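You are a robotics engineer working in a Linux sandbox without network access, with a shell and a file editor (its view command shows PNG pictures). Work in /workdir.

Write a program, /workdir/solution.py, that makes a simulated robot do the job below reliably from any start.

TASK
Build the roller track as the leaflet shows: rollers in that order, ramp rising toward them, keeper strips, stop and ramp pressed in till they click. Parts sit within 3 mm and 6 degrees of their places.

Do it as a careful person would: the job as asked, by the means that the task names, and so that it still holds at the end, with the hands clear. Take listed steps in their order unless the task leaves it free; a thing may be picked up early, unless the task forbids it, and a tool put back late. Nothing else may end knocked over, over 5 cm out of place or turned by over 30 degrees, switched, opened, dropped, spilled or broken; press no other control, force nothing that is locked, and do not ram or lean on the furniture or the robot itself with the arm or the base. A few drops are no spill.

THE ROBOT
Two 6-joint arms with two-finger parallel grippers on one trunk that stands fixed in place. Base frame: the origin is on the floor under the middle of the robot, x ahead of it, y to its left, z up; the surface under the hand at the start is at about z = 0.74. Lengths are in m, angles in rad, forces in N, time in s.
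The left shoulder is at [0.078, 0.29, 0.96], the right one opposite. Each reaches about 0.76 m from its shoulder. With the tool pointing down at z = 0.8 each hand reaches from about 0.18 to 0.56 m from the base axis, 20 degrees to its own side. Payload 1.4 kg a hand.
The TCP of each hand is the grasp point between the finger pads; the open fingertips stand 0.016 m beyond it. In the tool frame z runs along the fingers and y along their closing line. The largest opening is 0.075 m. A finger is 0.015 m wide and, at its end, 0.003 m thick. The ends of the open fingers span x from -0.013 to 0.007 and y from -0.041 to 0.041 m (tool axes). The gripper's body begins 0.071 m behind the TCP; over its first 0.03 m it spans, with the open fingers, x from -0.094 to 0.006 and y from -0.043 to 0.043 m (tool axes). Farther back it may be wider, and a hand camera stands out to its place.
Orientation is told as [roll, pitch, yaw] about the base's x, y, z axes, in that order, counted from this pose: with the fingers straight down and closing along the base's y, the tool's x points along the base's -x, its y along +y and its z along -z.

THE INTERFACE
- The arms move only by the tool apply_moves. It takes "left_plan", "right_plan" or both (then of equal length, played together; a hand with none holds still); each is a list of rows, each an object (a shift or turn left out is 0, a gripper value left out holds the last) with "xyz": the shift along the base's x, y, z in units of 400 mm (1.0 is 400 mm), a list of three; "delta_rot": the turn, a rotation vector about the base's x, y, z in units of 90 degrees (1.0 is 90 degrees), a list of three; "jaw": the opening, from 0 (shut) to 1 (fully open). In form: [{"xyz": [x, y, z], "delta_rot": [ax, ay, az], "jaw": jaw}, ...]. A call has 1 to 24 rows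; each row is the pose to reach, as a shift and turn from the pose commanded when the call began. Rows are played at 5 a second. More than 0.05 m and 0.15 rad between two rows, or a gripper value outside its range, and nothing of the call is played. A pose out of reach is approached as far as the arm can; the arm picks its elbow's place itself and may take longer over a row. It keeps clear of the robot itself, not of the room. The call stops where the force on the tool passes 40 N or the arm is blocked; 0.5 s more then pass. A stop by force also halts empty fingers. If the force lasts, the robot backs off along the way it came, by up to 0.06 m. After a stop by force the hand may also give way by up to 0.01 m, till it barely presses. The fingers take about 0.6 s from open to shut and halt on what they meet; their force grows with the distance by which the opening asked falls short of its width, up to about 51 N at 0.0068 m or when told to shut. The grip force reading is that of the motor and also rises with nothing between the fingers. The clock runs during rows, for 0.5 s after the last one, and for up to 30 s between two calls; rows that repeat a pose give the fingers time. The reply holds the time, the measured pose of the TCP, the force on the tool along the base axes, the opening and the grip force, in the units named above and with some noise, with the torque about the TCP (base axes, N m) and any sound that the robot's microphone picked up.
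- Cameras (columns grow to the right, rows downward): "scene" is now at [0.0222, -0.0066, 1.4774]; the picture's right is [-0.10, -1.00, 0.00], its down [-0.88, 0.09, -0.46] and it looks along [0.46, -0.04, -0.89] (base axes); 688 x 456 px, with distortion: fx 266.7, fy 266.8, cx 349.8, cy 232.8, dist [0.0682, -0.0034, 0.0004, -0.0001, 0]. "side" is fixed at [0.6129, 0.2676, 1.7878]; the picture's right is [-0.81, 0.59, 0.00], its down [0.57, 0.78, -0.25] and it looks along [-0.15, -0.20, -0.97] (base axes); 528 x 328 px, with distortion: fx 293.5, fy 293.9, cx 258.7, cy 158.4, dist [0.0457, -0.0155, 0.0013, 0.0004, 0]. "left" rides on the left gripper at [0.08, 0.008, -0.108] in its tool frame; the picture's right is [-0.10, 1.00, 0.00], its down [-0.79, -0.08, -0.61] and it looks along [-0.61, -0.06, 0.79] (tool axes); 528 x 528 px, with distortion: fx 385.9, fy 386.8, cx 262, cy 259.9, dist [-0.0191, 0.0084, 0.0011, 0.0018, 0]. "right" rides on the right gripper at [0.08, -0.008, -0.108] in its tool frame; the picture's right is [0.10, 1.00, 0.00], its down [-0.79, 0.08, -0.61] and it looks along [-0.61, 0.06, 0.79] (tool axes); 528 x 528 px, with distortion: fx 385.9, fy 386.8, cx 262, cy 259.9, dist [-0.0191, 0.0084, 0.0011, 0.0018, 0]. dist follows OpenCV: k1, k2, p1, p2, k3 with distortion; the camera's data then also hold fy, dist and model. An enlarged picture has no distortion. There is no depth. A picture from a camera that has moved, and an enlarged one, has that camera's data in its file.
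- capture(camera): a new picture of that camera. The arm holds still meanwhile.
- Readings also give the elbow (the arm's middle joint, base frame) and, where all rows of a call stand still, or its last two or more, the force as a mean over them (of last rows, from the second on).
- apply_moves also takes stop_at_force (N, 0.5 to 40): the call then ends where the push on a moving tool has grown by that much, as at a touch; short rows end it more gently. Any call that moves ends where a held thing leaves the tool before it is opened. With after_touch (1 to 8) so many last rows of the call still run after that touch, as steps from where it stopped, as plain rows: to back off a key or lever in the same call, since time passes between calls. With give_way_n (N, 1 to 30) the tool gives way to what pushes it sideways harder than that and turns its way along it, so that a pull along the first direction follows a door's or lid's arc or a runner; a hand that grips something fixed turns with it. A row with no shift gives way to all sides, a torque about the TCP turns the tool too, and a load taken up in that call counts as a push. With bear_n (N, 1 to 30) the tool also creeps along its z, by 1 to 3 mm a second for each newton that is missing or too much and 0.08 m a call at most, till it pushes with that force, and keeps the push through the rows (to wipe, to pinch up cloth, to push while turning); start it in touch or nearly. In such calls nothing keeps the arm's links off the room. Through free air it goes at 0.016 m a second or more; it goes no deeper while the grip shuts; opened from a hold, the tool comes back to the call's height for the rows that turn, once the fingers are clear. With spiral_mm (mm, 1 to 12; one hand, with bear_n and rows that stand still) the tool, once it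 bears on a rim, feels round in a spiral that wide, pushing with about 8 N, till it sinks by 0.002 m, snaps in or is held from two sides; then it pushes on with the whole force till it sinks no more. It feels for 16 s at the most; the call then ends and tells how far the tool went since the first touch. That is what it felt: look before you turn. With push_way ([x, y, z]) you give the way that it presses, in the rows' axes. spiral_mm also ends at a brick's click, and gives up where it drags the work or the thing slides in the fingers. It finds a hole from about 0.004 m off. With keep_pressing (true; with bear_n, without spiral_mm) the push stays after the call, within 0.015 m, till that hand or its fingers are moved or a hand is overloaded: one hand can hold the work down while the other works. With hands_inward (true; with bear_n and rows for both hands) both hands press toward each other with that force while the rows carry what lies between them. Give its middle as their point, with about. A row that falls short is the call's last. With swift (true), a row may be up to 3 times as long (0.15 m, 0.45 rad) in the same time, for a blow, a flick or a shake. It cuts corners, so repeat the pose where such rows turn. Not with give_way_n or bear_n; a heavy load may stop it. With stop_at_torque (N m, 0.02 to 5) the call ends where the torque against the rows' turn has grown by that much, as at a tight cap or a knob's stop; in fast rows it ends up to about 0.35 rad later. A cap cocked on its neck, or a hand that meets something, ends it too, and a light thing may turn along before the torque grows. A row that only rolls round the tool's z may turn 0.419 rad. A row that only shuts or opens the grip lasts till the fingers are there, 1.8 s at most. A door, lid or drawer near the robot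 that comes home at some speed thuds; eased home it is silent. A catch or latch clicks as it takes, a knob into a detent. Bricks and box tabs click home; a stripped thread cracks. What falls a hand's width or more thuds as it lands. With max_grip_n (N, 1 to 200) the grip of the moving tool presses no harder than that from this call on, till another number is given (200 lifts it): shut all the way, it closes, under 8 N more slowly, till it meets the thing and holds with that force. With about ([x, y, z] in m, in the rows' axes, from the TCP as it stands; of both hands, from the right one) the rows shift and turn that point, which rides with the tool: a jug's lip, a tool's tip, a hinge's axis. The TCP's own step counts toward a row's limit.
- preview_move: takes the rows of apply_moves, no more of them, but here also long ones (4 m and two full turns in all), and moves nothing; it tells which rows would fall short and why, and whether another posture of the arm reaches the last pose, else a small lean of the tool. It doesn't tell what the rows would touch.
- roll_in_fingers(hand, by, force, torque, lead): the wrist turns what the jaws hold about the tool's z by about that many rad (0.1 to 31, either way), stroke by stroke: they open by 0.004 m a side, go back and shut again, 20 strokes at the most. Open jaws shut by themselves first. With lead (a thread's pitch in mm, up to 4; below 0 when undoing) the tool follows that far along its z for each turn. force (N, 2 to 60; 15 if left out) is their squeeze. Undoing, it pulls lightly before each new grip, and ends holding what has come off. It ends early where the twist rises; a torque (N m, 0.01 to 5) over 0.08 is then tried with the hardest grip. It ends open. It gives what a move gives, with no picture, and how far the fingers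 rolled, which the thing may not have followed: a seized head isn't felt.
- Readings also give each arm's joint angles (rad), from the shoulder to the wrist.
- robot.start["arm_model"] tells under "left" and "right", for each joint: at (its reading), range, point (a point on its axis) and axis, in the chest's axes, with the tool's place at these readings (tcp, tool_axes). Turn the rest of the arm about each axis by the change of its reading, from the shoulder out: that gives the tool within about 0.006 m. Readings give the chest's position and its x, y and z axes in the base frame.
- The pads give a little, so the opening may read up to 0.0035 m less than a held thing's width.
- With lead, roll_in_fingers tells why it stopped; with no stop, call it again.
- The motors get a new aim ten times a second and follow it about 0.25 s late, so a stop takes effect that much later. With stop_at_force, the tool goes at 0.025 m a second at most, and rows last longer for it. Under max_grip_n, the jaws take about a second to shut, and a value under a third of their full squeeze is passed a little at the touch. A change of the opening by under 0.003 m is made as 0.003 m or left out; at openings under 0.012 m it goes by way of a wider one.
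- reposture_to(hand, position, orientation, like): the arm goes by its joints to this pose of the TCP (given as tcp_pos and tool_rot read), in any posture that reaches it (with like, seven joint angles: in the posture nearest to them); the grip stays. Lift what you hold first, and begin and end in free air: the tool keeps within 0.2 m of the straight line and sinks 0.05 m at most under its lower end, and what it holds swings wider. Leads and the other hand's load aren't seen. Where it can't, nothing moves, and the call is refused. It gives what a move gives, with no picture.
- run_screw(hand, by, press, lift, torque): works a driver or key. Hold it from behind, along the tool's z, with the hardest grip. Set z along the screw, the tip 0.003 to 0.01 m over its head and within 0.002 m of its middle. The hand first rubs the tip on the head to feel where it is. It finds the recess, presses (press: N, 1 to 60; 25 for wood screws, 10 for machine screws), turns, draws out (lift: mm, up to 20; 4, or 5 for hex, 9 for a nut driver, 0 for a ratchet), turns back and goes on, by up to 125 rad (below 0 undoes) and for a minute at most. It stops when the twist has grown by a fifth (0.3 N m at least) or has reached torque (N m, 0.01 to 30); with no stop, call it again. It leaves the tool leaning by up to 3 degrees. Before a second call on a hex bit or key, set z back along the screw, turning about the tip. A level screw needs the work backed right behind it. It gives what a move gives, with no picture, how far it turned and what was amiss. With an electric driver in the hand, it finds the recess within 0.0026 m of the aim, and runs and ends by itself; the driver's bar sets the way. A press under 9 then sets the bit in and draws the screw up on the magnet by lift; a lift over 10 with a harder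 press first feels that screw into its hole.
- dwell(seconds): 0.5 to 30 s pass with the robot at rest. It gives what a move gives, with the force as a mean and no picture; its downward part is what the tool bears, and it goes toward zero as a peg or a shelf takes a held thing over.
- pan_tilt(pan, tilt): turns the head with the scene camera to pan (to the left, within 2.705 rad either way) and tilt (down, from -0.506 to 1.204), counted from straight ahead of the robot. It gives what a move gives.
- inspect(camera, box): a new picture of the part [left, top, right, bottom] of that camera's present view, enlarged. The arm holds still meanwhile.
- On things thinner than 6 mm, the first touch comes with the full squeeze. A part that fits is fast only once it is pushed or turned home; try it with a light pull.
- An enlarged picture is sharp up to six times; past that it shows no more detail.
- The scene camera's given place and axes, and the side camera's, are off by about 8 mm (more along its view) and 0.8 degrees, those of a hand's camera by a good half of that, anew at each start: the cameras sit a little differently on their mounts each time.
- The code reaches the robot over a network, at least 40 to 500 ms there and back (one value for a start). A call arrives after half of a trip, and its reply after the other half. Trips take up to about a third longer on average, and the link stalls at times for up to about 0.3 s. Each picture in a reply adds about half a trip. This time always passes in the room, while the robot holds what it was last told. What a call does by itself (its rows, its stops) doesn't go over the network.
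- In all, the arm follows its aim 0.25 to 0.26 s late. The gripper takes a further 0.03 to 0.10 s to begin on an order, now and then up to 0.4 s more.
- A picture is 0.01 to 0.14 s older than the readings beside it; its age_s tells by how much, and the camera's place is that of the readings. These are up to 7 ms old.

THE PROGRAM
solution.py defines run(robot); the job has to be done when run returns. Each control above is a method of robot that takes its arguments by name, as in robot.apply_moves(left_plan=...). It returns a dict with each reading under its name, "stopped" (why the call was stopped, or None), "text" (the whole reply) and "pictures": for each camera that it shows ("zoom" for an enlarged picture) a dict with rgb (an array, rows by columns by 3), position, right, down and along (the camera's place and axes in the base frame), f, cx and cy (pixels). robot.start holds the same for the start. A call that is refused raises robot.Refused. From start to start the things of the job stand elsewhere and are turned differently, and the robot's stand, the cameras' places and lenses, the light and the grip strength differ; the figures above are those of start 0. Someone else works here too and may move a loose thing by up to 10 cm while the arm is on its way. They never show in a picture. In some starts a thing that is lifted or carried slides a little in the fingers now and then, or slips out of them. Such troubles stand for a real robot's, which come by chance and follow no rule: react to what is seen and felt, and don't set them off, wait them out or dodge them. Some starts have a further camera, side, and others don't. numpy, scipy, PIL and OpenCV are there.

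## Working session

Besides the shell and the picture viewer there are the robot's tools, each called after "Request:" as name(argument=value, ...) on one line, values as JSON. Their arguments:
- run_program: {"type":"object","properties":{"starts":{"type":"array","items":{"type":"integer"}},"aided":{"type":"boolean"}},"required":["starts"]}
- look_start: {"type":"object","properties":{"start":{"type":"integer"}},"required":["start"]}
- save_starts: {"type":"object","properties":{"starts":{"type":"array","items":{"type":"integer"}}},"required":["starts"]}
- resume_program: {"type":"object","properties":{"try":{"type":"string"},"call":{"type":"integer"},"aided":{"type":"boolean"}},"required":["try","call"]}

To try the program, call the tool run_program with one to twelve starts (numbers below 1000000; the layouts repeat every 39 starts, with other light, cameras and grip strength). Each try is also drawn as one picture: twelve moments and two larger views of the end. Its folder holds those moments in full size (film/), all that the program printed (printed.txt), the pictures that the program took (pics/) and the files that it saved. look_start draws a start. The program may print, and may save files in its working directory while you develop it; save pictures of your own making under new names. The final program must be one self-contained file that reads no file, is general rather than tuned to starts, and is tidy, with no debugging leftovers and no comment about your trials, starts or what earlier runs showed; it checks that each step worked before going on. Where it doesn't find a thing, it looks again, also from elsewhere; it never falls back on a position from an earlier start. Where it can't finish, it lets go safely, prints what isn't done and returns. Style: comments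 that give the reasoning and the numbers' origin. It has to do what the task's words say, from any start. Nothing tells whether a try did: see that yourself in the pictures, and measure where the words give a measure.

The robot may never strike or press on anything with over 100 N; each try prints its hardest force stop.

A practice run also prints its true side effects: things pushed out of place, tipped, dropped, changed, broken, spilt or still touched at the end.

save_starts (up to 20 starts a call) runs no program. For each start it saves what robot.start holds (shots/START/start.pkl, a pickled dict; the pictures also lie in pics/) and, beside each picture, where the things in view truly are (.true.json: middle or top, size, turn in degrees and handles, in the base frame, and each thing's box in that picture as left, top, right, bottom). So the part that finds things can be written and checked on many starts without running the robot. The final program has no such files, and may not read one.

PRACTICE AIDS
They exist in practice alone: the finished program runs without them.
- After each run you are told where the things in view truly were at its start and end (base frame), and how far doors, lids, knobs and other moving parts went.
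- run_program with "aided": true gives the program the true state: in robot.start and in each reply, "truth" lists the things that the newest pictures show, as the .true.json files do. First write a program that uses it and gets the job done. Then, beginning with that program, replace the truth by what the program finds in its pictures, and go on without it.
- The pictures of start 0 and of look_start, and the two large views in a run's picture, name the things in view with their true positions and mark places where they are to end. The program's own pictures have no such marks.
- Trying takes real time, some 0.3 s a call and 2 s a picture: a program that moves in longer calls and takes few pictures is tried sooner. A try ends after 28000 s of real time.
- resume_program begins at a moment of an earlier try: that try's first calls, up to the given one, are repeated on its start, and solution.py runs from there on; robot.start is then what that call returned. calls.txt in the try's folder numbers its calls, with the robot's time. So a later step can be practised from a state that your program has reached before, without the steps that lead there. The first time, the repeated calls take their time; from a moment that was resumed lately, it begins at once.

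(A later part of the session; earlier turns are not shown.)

Request:
run_program(starts=[3011,3023,3024,3025,3026,3027,3028,3029,3030,3031], aided=true)

```text
start 3011: the program ran to its end; ended at 1592 s after 808 calls; force stops 2, the hardest at 40 N; side effects: none; picture: runs/055_start3011/film.png
truly, at the start (base frame, m): track channel middle [0.345, 0.05, 0.756], turned -90.0 degrees; plain roller middle [0.256, 0.385, 0.763], turned 0.0 degrees; brake roller middle [0.322, -0.285, 0.763], turned 0.0 degrees; plain roller middle [0.387, 0.385, 0.763], turned 0.0 degrees; plain roller middle [0.454, 0.385, 0.763], turned 0.0 degrees; brake roller middle [0.453, -0.285, 0.763], turned 0.0 degrees; plain roller middle [0.387, -0.285, 0.763], turned 0.0 degrees; plain roller middle [0.255, -0.285, 0.763], turned 0.0 degrees; entry roller middle [0.321, 0.385, 0.763], turned 0.0 degrees; keeper strip middle [0.428, 0.221, 0.763], turned 107.0 degrees; keeper strip middle [0.489, 0.185, 0.763], turned -90.0 degrees; keeper strip middle [0.208, -0.263, 0.747], turned -93.0 degrees; keeper strip middle [0.565, 0.168, 0.745], turned -93.0 degrees; carton stop middle [0.241, -0.066, 0.751], turned 119.0 degrees; entry ramp middle [0.23, 0.184, 0.755], turned -61.0 degrees; leaflet middle [0.724, 0.284, 0.873], turned -93.0 degrees
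truly, at the end (base frame, m): track channel middle [0.345, 0.05, 0.756], turned -90.0 degrees; plain roller middle [0.344, 0.076, 0.765], turned -90.0 degrees; brake roller middle [0.344, 0.18, 0.765], turned 89.0 degrees; plain roller middle [0.344, 0.232, 0.765], turned -90.0 degrees; plain roller middle [0.344, 0.127, 0.765], turned -90.0 degrees; brake roller middle [0.344, 0.024, 0.765], turned 90.0 degrees; plain roller middle [0.344, -0.028, 0.765], turned 90.0 degrees; plain roller middle [0.344, -0.08, 0.765], turned 90.0 degrees; entry roller middle [0.344, -0.132, 0.765], turned -90.0 degrees; keeper strip middle [0.373, 0.154, 0.762], turned 90.0 degrees; keeper strip middle [0.317, -0.054, 0.762], turned 90.0 degrees; keeper strip middle [0.317, 0.154, 0.762], turned 90.0 degrees; keeper strip middle [0.373, -0.054, 0.762], turned 90.0 degrees; carton stop middle [0.345, 0.275, 0.778], turned -90.0 degrees; entry ramp middle [0.344, -0.172, 0.764], turned -90.0 degrees
Setback: stopped in row 3 (right hand): the force on the tool passed its limit at 40 N (the readings are from after the stop); the commanded pose is now the measured one
Setback: stopped in row 1 (right hand): the force on the tool passed its limit at 40 N (the readings are from after the stop); the commanded pose is now the measured one
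The roller track is built.
troubles 2 real 1095 cpu 168

start 3023: the program ran to its end; ended at 1728 s after 828 calls; force stops 0; side effects: none; picture: runs/055_start3023/film.png
truly, at the start (base frame, m): track channel middle [0.387, 0.032, 0.756], turned 91.0 degrees; plain roller middle [0.356, 0.385, 0.763], turned 0.0 degrees; brake roller middle [0.422, -0.285, 0.763], turned 0.0 degrees; plain roller middle [0.487, 0.385, 0.763], turned 0.0 degrees; plain roller middle [0.554, 0.385, 0.763], turned 0.0 degrees; brake roller middle [0.553, -0.285, 0.763], turned 0.0 degrees; plain roller middle [0.487, -0.285, 0.763], turned 0.0 degrees; plain roller middle [0.355, -0.285, 0.763], turned 0.0 degrees; entry roller middle [0.421, 0.385, 0.763], turned 0.0 degrees; keeper strip middle [0.621, 0.073, 0.747], turned -87.0 degrees; keeper strip middle [0.594, 0.218, 0.749], turned 6.0 degrees; keeper strip middle [0.297, -0.118, 0.745], turned -101.0 degrees; keeper strip middle [0.642, -0.17, 0.745], turned 88.0 degrees; carton stop middle [0.281, -0.285, 0.751], turned 60.0 degrees; entry ramp middle [0.303, 0.274, 0.755], turned 173.0 degrees
truly, at the end (base frame, m): track channel middle [0.386, 0.032, 0.756], turned 91.0 degrees; plain roller middle [0.387, -0.045, 0.765], turned -89.0 degrees; brake roller middle [0.388, -0.097, 0.765], turned 91.0 degrees; plain roller middle [0.385, 0.11, 0.765], turned -90.0 degrees; plain roller middle [0.385, 0.162, 0.765], turned -90.0 degrees; brake roller middle [0.386, 0.059, 0.765], turned 91.0 degrees; plain roller middle [0.387, 0.007, 0.765], turned 90.0 degrees; plain roller middle [0.388, -0.15, 0.765], turned 91.0 degrees; entry roller middle [0.384, 0.214, 0.765], turned 91.0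 degrees; keeper strip middle [0.36, -0.072, 0.762], turned 91.0 degrees; keeper strip middle [0.416, -0.071, 0.762], turned 91.0 degrees; keeper strip middle [0.413, 0.136, 0.762], turned 91.0 degrees; keeper strip middle [0.357, 0.136, 0.762], turned 91.0 degrees; carton stop middle [0.389, -0.193, 0.778], turned 91.0 degrees; entry ramp middle [0.384, 0.254, 0.764], turned 91.0 degrees
Setback: the fingers met something beside the keeper strip
Setback: the hand doesn't get to its place
The roller track is built.
troubles 2 real 1133 cpu 160

start 3024: the program ran to its end; ended at 1546 s after 808 calls; force stops 0; side effects: none; picture: runs/055_start3024/film.png
truly, at the start (base frame, m): track channel middle [0.39, -0.081, 0.756], turned -91.0 degrees; plain roller middle [0.306, 0.285, 0.763], turned 0.0 degrees; brake roller middle [0.372, -0.385, 0.763], turned 0.0 degrees; plain roller middle [0.437, 0.285, 0.763], turned 0.0 degrees; plain roller middle [0.504, 0.285, 0.763], turned 0.0 degrees; brake roller middle [0.503, -0.385, 0.763], turned 0.0 degrees; plain roller middle [0.437, -0.385, 0.763], turned 0.0 degrees; plain roller middle [0.305, -0.385, 0.763], turned 0.0 degrees; entry roller middle [0.371, 0.285, 0.763], turned 0.0 degrees; keeper strip middle [0.453, 0.124, 0.745], turned 90.0 degrees; keeper strip middle [0.601, 0.049, 0.745], turned 95.0 degrees; keeper strip middle [0.222, -0.253, 0.745], turned -93.0 degrees; keeper strip middle [0.568, -0.113, 0.747], turned 115.0 degrees; carton stop middle [0.28, -0.084, 0.751], turned -25.0 degrees; entry ramp middle [0.615, 0.224, 0.755], turned 84.0 degrees
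truly, at the end (base frame, m): track channel middle [0.39, -0.081, 0.756], turned -91.0 degrees; plain roller middle [0.39, -0.055, 0.765], turned -90.0 degrees; brake roller middle [0.389, -0.106, 0.765], turned 90.0 degrees; plain roller middle [0.392, 0.101, 0.765], turned -91.0 degrees; plain roller middle [0.39, -0.003, 0.765], turned -91.0 degrees; brake roller middle [0.391, 0.049, 0.765], turned 89.0 degrees; plain roller middle [0.389, -0.158, 0.765], turned 90.0 degrees; plain roller middle [0.389, -0.211, 0.765], turned -91.0 degrees; entry roller middle [0.388, -0.262, 0.765], turned -91.0 degrees; keeper strip middle [0.361, -0.184, 0.762], turned -90.0 degrees; keeper strip middle [0.417, -0.185, 0.762], turned 89.0 degrees; keeper strip middle [0.363, 0.023, 0.762], turned -90.0 degrees; keeper strip middle [0.419, 0.023, 0.762], turned 89.0 degrees; carton stop middle [0.392, 0.144, 0.778], turned -91.0 degrees; entry ramp middle [0.388, -0.303, 0.764], turned -90.0 degrees
The roller track is built.
troubles 0 real 1026 cpu 151

start 3025: the program ran to its end; ended at 1736 s after 808 calls; force stops 0; side effects: none; picture: runs/055_start3025/film.png
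truly, at the start (base frame, m): track channel middle [0.395, -0.05, 0.756], turned -90.0 degrees; plain roller middle [0.306, 0.285, 0.763], turned 0.0 degrees; brake roller middle [0.372, -0.385, 0.763], turned 0.0 degrees; plain roller middle [0.437, 0.285, 0.763], turned 0.0 degrees; plain roller middle [0.504, 0.285, 0.763], turned 0.0 degrees; brake roller middle [0.503, -0.385, 0.763], turned 0.0 degrees; plain roller middle [0.437, -0.385, 0.763], turned 0.0 degrees; plain roller middle [0.305, -0.385, 0.763], turned 0.0 degrees; entry roller middle [0.371, 0.285, 0.763], turned 0.0 degrees; keeper strip middle [0.617, -0.215, 0.745], turned -85.0 degrees; keeper strip middle [0.617, 0.082, 0.745], turned -84.0 degrees; keeper strip middle [0.286, 0.053, 0.745], turned -125.0 degrees; keeper strip middle [0.463, -0.208, 0.759], turned 96.0 degrees; carton stop middle [0.299, -0.284, 0.751], turned 32.0 degrees; entry ramp middle [0.291, 0.199, 0.755], turned -58.0 degrees; track layout card middle [0.785, -0.313, 0.873], turned -84.0 degrees
truly, at the end (base frame, m): track channel middle [0.394, -0.05, 0.756], turned -90.0 degrees; plain roller middle [0.394, 0.132, 0.765], turned -90.0 degrees; brake roller middle [0.394, 0.079, 0.765], turned 90.0 degrees; plain roller middle [0.394, 0.028, 0.765], turned -91.0 degrees; plain roller middle [0.394, -0.024, 0.765], turned -90.0 degrees; brake roller middle [0.394, -0.076, 0.765], turned 90.0 degrees; plain roller middle [0.394, -0.18, 0.765], turned 90.0 degrees; plain roller middle [0.394, -0.129, 0.765], turned 90.0 degrees; entry roller middle [0.394, -0.232, 0.765], turned -90.0 degrees; keeper strip middle [0.422, -0.154, 0.762], turned 90.0 degrees; keeper strip middle [0.422, 0.054, 0.762], turned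 90.0 degrees; keeper strip middle [0.366, 0.054, 0.762], turned -90.0 degrees; keeper strip middle [0.366, -0.154, 0.762], turned 90.0 degrees; carton stop middle [0.394, 0.175, 0.778], turned -90.0 degrees; entry ramp middle [0.394, -0.272, 0.764], turned -90.0 degrees
The roller track is built.
troubles 0 real 1084 cpu 162

start 3026: the program ran to its end; ended at 2130 s after 1008 calls; force stops 0; side effects: none; picture: runs/055_start3026/film.png
truly, at the start (base frame, m): track channel middle [0.464, 0.021, 0.756], turned -93.0 degrees; plain roller middle [0.406, 0.335, 0.763], turned 0.0 degrees; brake roller middle [0.472, -0.335, 0.763], turned 0.0 degrees; plain roller middle [0.537, 0.335, 0.763], turned 0.0 degrees; plain roller middle [0.604, 0.335, 0.763], turned 0.0 degrees; brake roller middle [0.603, -0.335, 0.763], turned 0.0 degrees; plain roller middle [0.537, -0.335, 0.763], turned 0.0 degrees; plain roller middle [0.405, -0.335, 0.763], turned 0.0 degrees; entry roller middle [0.471, 0.335, 0.763], turned 0.0 degrees; keeper strip middle [0.331, 0.301, 0.745], turned -82.0 degrees; keeper strip middle [0.685, 0.213, 0.747], turned 76.0 degrees; keeper strip middle [0.68, -0.074, 0.746], turned -80.0 degrees; keeper strip middle [0.583, -0.174, 0.763], turned -110.0 degrees; carton stop middle [0.345, -0.164, 0.751], turned -156.0 degrees; entry ramp middle [0.366, -0.07, 0.755], turned -108.0 degrees
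truly, at the end (base frame, m): track channel middle [0.464, 0.021, 0.756], turned -93.0 degrees; plain roller middle [0.473, 0.203, 0.765], turned -93.0 degrees; brake roller middle [0.462, -0.004, 0.765], turned 87.0 degrees; plain roller middle [0.465, 0.047, 0.765], turned -93.0 degrees; plain roller middle [0.468, 0.099, 0.765], turned -93.0 degrees; brake roller middle [0.47, 0.151, 0.765], turned 86.0 degrees; plain roller middle [0.46, -0.056, 0.765], turned 87.0 degrees; plain roller middle [0.458, -0.109, 0.765], turned 87.0 degrees; entry roller middle [0.455, -0.16, 0.765], turned -92.0 degrees; keeper strip middle [0.431, -0.081, 0.762], turned 87.0 degrees; keeper strip middle [0.441, 0.126, 0.762], turned 87.0 degrees; keeper strip middle [0.497, 0.123, 0.762], turned -93.0 degrees; keeper strip middle [0.487, -0.084, 0.762], turned -93.0 degrees; carton stop middle [0.475, 0.246, 0.778], turned -93.0 degrees; entry ramp middle [0.453, -0.201, 0.764], turned -93.0 degrees
Setback: no way on for the keeper strip
The roller track is built.
troubles 1 real 1440 cpu 271

start 3027: the program ran to its end; ended at 1616 s after 833 calls; force stops 0; side effects: none; picture: runs/055_start3027/film.png
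truly, at the start (base frame, m): track channel middle [0.445, 0.05, 0.756], turned -90.0 degrees; plain roller middle [0.356, 0.385, 0.763], turned 0.0 degrees; brake roller middle [0.422, -0.285, 0.763], turned 0.0 degrees; plain roller middle [0.487, 0.385, 0.763], turned 0.0 degrees; plain roller middle [0.554, 0.385, 0.763], turned 0.0 degrees; brake roller middle [0.553, -0.285, 0.763], turned 0.0 degrees; plain roller middle [0.487, -0.285, 0.763], turned 0.0 degrees; plain roller middle [0.355, -0.285, 0.763], turned 0.0 degrees; entry roller middle [0.421, 0.385, 0.763], turned 0.0 degrees; keeper strip middle [0.298, 0.128, 0.745], turned -90.0 degrees; keeper strip middle [0.639, 0.256, 0.747], turned -109.0 degrees; keeper strip middle [0.669, -0.021, 0.745], turned 91.0 degrees; keeper strip middle [0.588, -0.085, 0.763], turned -90.0 degrees; carton stop middle [0.536, -0.197, 0.751], turned -14.0 degrees; entry ramp middle [0.358, 0.144, 0.755], turned 141.0 degrees
truly, at the end (base frame, m): track channel middle [0.444, 0.05, 0.756], turned -90.0 degrees; plain roller middle [0.444, 0.232, 0.765], turned -90.0 degrees; brake roller middle [0.443, 0.024, 0.765], turned 90.0 degrees; plain roller middle [0.444, 0.075, 0.765], turned -90.0 degrees; plain roller middle [0.444, 0.127, 0.765], turned -90.0 degrees; brake roller middle [0.444, 0.18, 0.765], turned 90.0 degrees; plain roller middle [0.443, -0.08, 0.765], turned 90.0 degrees; plain roller middle [0.443, -0.028, 0.765], turned 90.0 degrees; entry roller middle [0.444, -0.132, 0.765], turned -90.0 degrees; keeper strip middle [0.471, -0.054, 0.762], turned 90.0 degrees; keeper strip middle [0.416, 0.154, 0.762], turned 90.0 degrees; keeper strip middle [0.472, 0.153, 0.762], turned 90.0 degrees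; keeper strip middle [0.415, -0.054, 0.762], turned 90.0 degrees; carton stop middle [0.444, 0.275, 0.778], turned -90.0 degrees; entry ramp middle [0.443, -0.172, 0.764], turned -90.0 degrees
Setback: the fingers missed the ramp
The roller track is built.
troubles 1 real 1075 cpu 155

start 3028: the program ran to its end; ended at 1347 s after 819 calls; force stops 0; side effects: none; picture: runs/055_start3028/film.png
truly, at the start (base frame, m): track channel middle [0.376, 0.018, 0.756], turned -88.0 degrees; plain roller middle [0.306, 0.335, 0.763], turned 0.0 degrees; brake roller middle [0.372, -0.335, 0.763], turned 0.0 degrees; plain roller middle [0.437, 0.335, 0.763], turned 0.0 degrees; plain roller middle [0.504, 0.335, 0.763], turned 0.0 degrees; brake roller middle [0.503, -0.335, 0.763], turned 0.0 degrees; plain roller middle [0.437, -0.335, 0.763], turned 0.0 degrees; plain roller middle [0.305, -0.335, 0.763], turned 0.0 degrees; entry roller middle [0.371, 0.335, 0.763], turned 0.0 degrees; keeper strip middle [0.277, 0.094, 0.745], turned 83.0 degrees; keeper strip middle [0.458, -0.147, 0.747], turned -89.0 degrees; keeper strip middle [0.586, -0.169, 0.747], turned 100.0 degrees; keeper strip middle [0.62, 0.094, 0.745], turned 100.0 degrees; carton stop middle [0.253, -0.225, 0.751], turned 21.0 degrees; entry ramp middle [0.218, 0.134, 0.755], turned -153.0 degrees
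truly, at the end (base frame, m): track channel middle [0.375, 0.018, 0.756], turned -88.0 degrees; plain roller middle [0.368, 0.199, 0.765], turned -88.0 degrees; brake roller middle [0.376, -0.008, 0.765], turned 92.0 degrees; plain roller middle [0.374, 0.043, 0.765], turned -88.0 degrees; plain roller middle [0.372, 0.095, 0.765], turned -88.0 degrees; brake roller middle [0.37, 0.148, 0.765], turned 92.0 degrees; plain roller middle [0.378, -0.06, 0.765], turned 92.0 degrees; plain roller middle [0.38, -0.112, 0.765], turned 92.0 degrees; entry roller middle [0.382, -0.164, 0.765], turned -88.0 degrees; keeper strip middle [0.407, -0.085, 0.762], turned 92.0 degrees; keeper strip middle [0.4, 0.122, 0.762], turned -88.0 degrees; keeper strip middle [0.344, 0.12, 0.762], turned -88.0 degrees; keeper strip middle [0.556, 0.072, 0.755], turned 87.0 degrees; carton stop middle [0.253, -0.225, 0.751], turned 21.0 degrees; entry ramp middle [0.218, 0.134, 0.755], turned -153.0 degrees
Setback: stopped in row 6 (left hand): the held thing left the tool; the commanded pose is now the measured one
Setback: no hand reaches the keeper strip
Setback: no hand reaches the keeper strip
Setback: no hand reaches the keeper strip
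Setback: no hand reaches the keeper strip
Setback: no hand reaches the keeper strip
Setback: no hand reaches the keeper strip
Setback: no hand reaches the keeper strip
Setback: no hand reaches the keeper strip
Setback: no hand reaches the keeper strip
Setback: no hand reaches the keeper strip
Setback: no hand reaches the keeper strip
Setback: no hand reaches the keeper strip
Setback: no hand reaches the keeper strip
Setback: no hand reaches the keeper strip
Setback: no hand reaches the keeper strip
Setback: no hand reaches the keeper strip
Setback: no hand reaches the keeper strip
Setback: no hand reaches the keeper strip
Setback: no hand reaches the keeper strip
Setback: no hand reaches the keeper strip
Setback: no hand reaches the keeper strip
Setback: no hand reaches the keeper strip
Setback: no hand reaches the keeper strip
Setback: no hand reaches the keeper strip
Setback: no hand reaches the keeper strip
Setback: no hand reaches the keeper strip
Setback: no hand reaches the keeper strip
Setback: no hand reaches the keeper strip
Setback: no hand reaches the keeper strip
Gave up: no hand reaches the keeper strip
Not done: keeper strip, stop, ramp
troubles 31 real 1245 cpu 308

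start 3029: the program ran to its end; ended at 1443 s after 804 calls; force stops 0; side effects: none; picture: runs/055_start3029/film.png
truly, at the start (base frame, m): track channel middle [0.413, 0.009, 0.756], turned -90.0 degrees; plain roller middle [0.306, 0.385, 0.763], turned 0.0 degrees; brake roller middle [0.372, -0.285, 0.763], turned 0.0 degrees; plain roller middle [0.437, 0.385, 0.763], turned 0.0 degrees; plain roller middle [0.504, 0.385, 0.763], turned 0.0 degrees; brake roller middle [0.503, -0.285, 0.763], turned 0.0 degrees; plain roller middle [0.437, -0.285, 0.763], turned 0.0 degrees; plain roller middle [0.305, -0.285, 0.763], turned 0.0 degrees; entry roller middle [0.371, 0.385, 0.763], turned 0.0 degrees; keeper strip middle [0.607, 0.283, 0.745], turned 83.0 degrees; keeper strip middle [0.323, 0.328, 0.745], turned 0.0 degrees; keeper strip middle [0.307, 0.029, 0.745], turned -67.0 degrees; keeper strip middle [0.582, -0.034, 0.748], turned -128.0 degrees; carton stop middle [0.296, -0.197, 0.751], turned 159.0 degrees; entry ramp middle [0.288, 0.485, 0.755], turned 59.0 degrees
truly, at the end (base frame, m): track channel middle [0.412, 0.009, 0.756], turned -90.0 degrees; plain roller middle [0.411, 0.191, 0.765], turned -89.0 degrees; brake roller middle [0.411, 0.139, 0.765], turned 90.0 degrees; plain roller middle [0.412, 0.035, 0.765], turned -90.0 degrees; plain roller middle [0.412, 0.087, 0.765], turned -90.0 degrees; brake roller middle [0.413, -0.016, 0.765], turned 90.0 degrees; plain roller middle [0.413, -0.121, 0.765], turned 90.0 degrees; plain roller middle [0.413, -0.069, 0.765], turned 90.0 degrees; entry roller middle [0.413, -0.173, 0.765], turned -90.0 degrees; keeper strip middle [0.385, -0.095, 0.762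], turned 90.0 degrees; keeper strip middle [0.44, 0.113, 0.762], turned 90.0 degrees; keeper strip middle [0.441, -0.094, 0.762], turned -90.0 degrees; keeper strip middle [0.384, 0.113, 0.762], turned 90.0 degrees; carton stop middle [0.411, 0.234, 0.778], turned -89.0 degrees; entry ramp middle [0.414, -0.213, 0.764], turned -90.0 degrees
The roller track is built.
troubles 0 real 1000 cpu 149

start 3030: the program ran to its end; ended at 1241 s after 719 calls; force stops 0; side effects: none; picture: runs/055_start3030/film.png
truly, at the start (base frame, m): track channel middle [0.395, 0.0, 0.756], turned -90.0 degrees; plain roller middle [0.306, 0.335, 0.763], turned 0.0 degrees; brake roller middle [0.372, -0.335, 0.763], turned 0.0 degrees; plain roller middle [0.437, 0.335, 0.763], turned 0.0 degrees; plain roller middle [0.504, 0.335, 0.763], turned 0.0 degrees; brake roller middle [0.503, -0.335, 0.763], turned 0.0 degrees; plain roller middle [0.437, -0.335, 0.763], turned 0.0 degrees; plain roller middle [0.305, -0.335, 0.763], turned 0.0 degrees; entry roller middle [0.371, 0.335, 0.763], turned 0.0 degrees; keeper strip middle [0.491, 0.135, 0.763], turned -90.0 degrees; keeper strip middle [0.575, 0.11, 0.747], turned 79.0 degrees; keeper strip middle [0.461, -0.187, 0.747], turned 88.0 degrees; keeper strip middle [0.538, -0.135, 0.763], turned -90.0 degrees; carton stop middle [0.286, -0.048, 0.751], turned -154.0 degrees; entry ramp middle [0.249, 0.235, 0.755], turned 65.0 degrees
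truly, at the end (base frame, m): track channel middle [0.395, 0.0, 0.756], turned -90.0 degrees; plain roller middle [0.395, 0.182, 0.765], turned -90.0 degrees; brake roller middle [0.394, -0.026, 0.765], turned 90.0 degrees; plain roller middle [0.395, 0.026, 0.765], turned -90.0 degrees; plain roller middle [0.395, 0.078, 0.765], turned -90.0 degrees; brake roller middle [0.394, 0.13, 0.765], turned 90.0 degrees; plain roller middle [0.394, -0.13, 0.765], turned 90.0 degrees; plain roller middle [0.394, -0.078, 0.765], turned 90.0 degrees; entry roller middle [0.394, -0.182, 0.765], turned -90.0 degrees; keeper strip middle [0.423, 0.104, 0.762], turned -90.0 degrees; keeper strip middle [0.366, -0.104, 0.762], turned 90.0 degrees; keeper strip middle [0.367, 0.104, 0.762], turned 90.0 degrees; keeper strip middle [0.422, -0.104, 0.762], turned 90.0 degrees; carton stop middle [0.395, 0.225, 0.778], turned -90.0 degrees; entry ramp middle [0.394, -0.222, 0.764], turned -90.0 degrees
The roller track is built.
troubles 0 real 877 cpu 134

start 3031: the program ran to its end; ended at 1545 s after 779 calls; force stops 0; side effects: none; picture: runs/055_start3031/film.png
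truly, at the start (base frame, m): track channel middle [0.395, 0.05, 0.756], turned -90.0 degrees; plain roller middle [0.306, 0.385, 0.763], turned 0.0 degrees; brake roller middle [0.372, -0.285, 0.763], turned 0.0 degrees; plain roller middle [0.437, 0.385, 0.763], turned 0.0 degrees; plain roller middle [0.504, 0.385, 0.763], turned 0.0 degrees; brake roller middle [0.503, -0.285, 0.763], turned 0.0 degrees; plain roller middle [0.437, -0.285, 0.763], turned 0.0 degrees; plain roller middle [0.305, -0.285, 0.763], turned 0.0 degrees; entry roller middle [0.371, 0.385, 0.763], turned 0.0 degrees; keeper strip middle [0.597, 0.338, 0.745], turned 98.0 degrees; keeper strip middle [0.539, 0.185, 0.763], turned -90.0 degrees; keeper strip middle [0.283, -0.002, 0.745], turned 91.0 degrees; keeper strip middle [0.514, -0.044, 0.756], turned -121.0 degrees; carton stop middle [0.337, -0.432, 0.751], turned -83.0 degrees; entry ramp middle [0.251, 0.223, 0.755], turned 97.0 degrees
truly, at the end (base frame, m): track channel middle [0.394, 0.05, 0.756], turned -90.0 degrees; plain roller middle [0.393, 0.232, 0.765], turned -90.0 degrees; brake roller middle [0.393, 0.024, 0.765], turned 90.0 degrees; plain roller middle [0.394, 0.127, 0.765], turned -90.0 degrees; plain roller middle [0.393, 0.076, 0.765], turned -90.0 degrees; brake roller middle [0.393, 0.18, 0.765], turned 90.0 degrees; plain roller middle [0.393, -0.08, 0.765], turned 90.0 degrees; plain roller middle [0.393, -0.028, 0.765], turned 90.0 degrees; entry roller middle [0.393, -0.132, 0.765], turned -90.0 degrees; keeper strip middle [0.365, -0.054, 0.762], turned -90.0 degrees; keeper strip middle [0.366, 0.154, 0.762], turned 90.0 degrees; keeper strip middle [0.421, -0.054, 0.762], turned 90.0 degrees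; keeper strip middle [0.422, 0.154, 0.762], turned -90.0 degrees; carton stop middle [0.394, 0.275, 0.778], turned -90.0 degrees; entry ramp middle [0.393, -0.172, 0.764], turned -90.0 degrees
Setback: stopped in row 6 (left hand): the held thing left the tool; the commanded pose is now the measured one
The roller track is built.
troubles 1 real 1022 cpu 158
```

```bash
cd /workdir; ls; ls runs | tail -15; wc -l src/*; cat dev/sum.sh; cat dev/ctx.sh
```

```text
dev
pics
runs
shots
solution.py
src
start0
054_start3018
054_start3019
054_start3020
054_start3021
054_start3022
055_start3011
055_start3023
055_start3024
055_start3025
055_start3026
055_start3027
055_start3028
055_start3029
055_start3030
055_start3031
   126 src/10_geom.py
    94 src/15_arm.py
   101 src/20_shape.py
   135 src/25_parts.py
   269 src/30_vision.py
   181 src/40_things.py
   332 src/45_survey.py
   106 src/50_terrain.py
   297 src/55_arm.py
    98 src/60_calibration.py
   136 src/62_grasps.py
   336 src/65_plan.py
   232 src/70_bench.py
   180 src/75_sight.py
   398 src/80_work.py
   174 src/90_job.py
  3195 total
#!/bin/bash
# sum.sh dir : compact story
grep -E "^(TROUBLE|SEATED|pressed|CHECKPOINT|pick|drag|inserted|put away|to |Trace|[A-Za-z]*Error)|>>" $1/notes.txt | grep -v "heard: snap" | sed -e 's/ \[(\[.*//; s/keeper //; s/ lean0//; s/  */ /g; s/\[ /[/g; s/CHECKPOINT/CP/' | grep -v "^inserted 0" | cut -c1-${2:-130} | uniq -c | sed -e 's/^ *1 //'
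#!/bin/bash
# ctx.sh dir pattern before [after] [nth]
n=$(grep -nE "$2" $1/notes.txt | sed -n "${5:-1}p" | cut -d: -f1); sed -n "$((n-$3)),$((n+${4:-0}))p" $1/notes.txt | sed -e 's/  */ /g; s/\[ /[/g' | cut -c1-${W:-190}
```

```bash
cd /workdir; ls runs/055_start3028 | head -30; wc -l runs/055_start3028/notes.txt; cat runs/055_start3028/printed.txt | tail -20
```

```text
calls.txt
cp_cal.pkl
cp_step0.pkl
cp_step1.pkl
film
film.png
log.pkl
notes.txt
pics
printed.txt
solution.py
554 runs/055_start3028/notes.txt
Setback: no hand reaches the keeper strip
Setback: no hand reaches the keeper strip
Setback: no hand reaches the keeper strip
Setback: no hand reaches the keeper strip
Setback: no hand reaches the keeper strip
Setback: no hand reaches the keeper strip
Setback: no hand reaches the keeper strip
Setback: no hand reaches the keeper strip
Setback: no hand reaches the keeper strip
Setback: no hand reaches the keeper strip
Setback: no hand reaches the keeper strip
Setback: no hand reaches the keeper strip
Setback: no hand reaches the keeper strip
Setback: no hand reaches the keeper strip
Setback: no hand reaches the keeper strip
Setback: no hand reaches the keeper strip
Setback: no hand reaches the keeper strip
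Gave up: no hand reaches the keeper strip
Not done: keeper strip, stop, ramp
troubles 31 real 1245 cpu 308
```

```bash
cd /workdir; dev/sum.sh runs/055_start3028 | head -70
```

```text
CP cal call 133 t 232.9
pick blue roller left cost 6.3 [0.38 0.345 0.763] w40 tip[0 0 10] dir[0. 0. -1.]
inserted 1 0
pick red roller right cost 1.7 [0.52 -0.323 0.763] w40 tip[0 0 12] dir[0. 0. -1.]
inserted 1 0
SEATED red roller t 320
pick blue roller right cost 0.8 [0.387 0.053 0.765] w40 tip[0 0 12] dir[0. 0. -1.]
inserted 1 0
SEATED blue roller t 356
pick red roller right cost 0.5 [0.388 -0.324 0.763] w40 tip[0 0 10] dir[0. 0. -1.]
inserted 1 0
SEATED red roller t 394
CP step0 call 233 t 412.0
pick white roller left cost 0.5 [0.314 0.344 0.763] w40 tip[2 0 9] dir[-0.17 0. -0.98]
inserted 1 0
SEATED white roller t 453
pick white roller right cost 0.5 [0.322 -0.325 0.763] w40 tip[2 0 9] dir[-0.17 0. -0.98]
inserted 1 0
SEATED white roller t 499
pick white roller right cost 0.5 [0.454 -0.324 0.763] w40 tip[0 0 10] dir[0. 0. -1.]
inserted 1 0
SEATED white roller t 546
pick white roller left cost 0.5 [0.512 0.347 0.763] w40 tip[0 0 10] dir[0. 0. -1.]
inserted 1 0
SEATED white roller t 601
pick white roller left cost 0.5 [0.446 0.346 0.763] w40 tip[0 0 10] dir[0. 0. -1.]
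inserted 1 0
SEATED white roller t 647
CP step1 call 370 t 664.4
pick strip right cost 7.6 [0.599 -0.156 0.748] w38 tip[-40 -3 19] dir[0. -1. 0.]
to left w13 tip[0 0 30] dir[0.17 0. -0.98]
inserted 1 0
SEATED strip t 773
pressed True -0.2
pick strip left cost 7.6 [0.289 0.103 0.745] w38 tip[-40 -3 19] dir[0. -1. 0.]
to right w13 tip[0 0 30] dir[0.17 0. -0.98]
inserted 1 0
SEATED strip t 904
pressed True -0.6
pick strip right cost 7.8 [0.472 -0.135 0.749] w38 tip[-40 -1 19] dir[0. -1. 0.]
pick strip right cost 8.7 [0.472 -0.136 0.748] w38 tip[-40 -2 19] dir[0. -0.99 -0.14]
to left w13 tip[0 0 30] dir[0. 0. -1.]
inserted 1 0
SEATED strip t 1036
pressed True -0.2
pick strip left cost 9.1 [0.632 0.108 0.745] w38 tip[60 -1 19] dir[-0.26 -0.97 0. ]
to right w13 tip[0 0 30] dir[0. 0. -1.]
 >> 573 apply_moves stopped in row 6 (left hand): the held thing left the tool; the commanded pose is now the measured one
TROUBLE stopped in row 6 (left hand): the held thing left the tool; the commanded pose is now the measured one
     30 TROUBLE no hand reaches the strip
```

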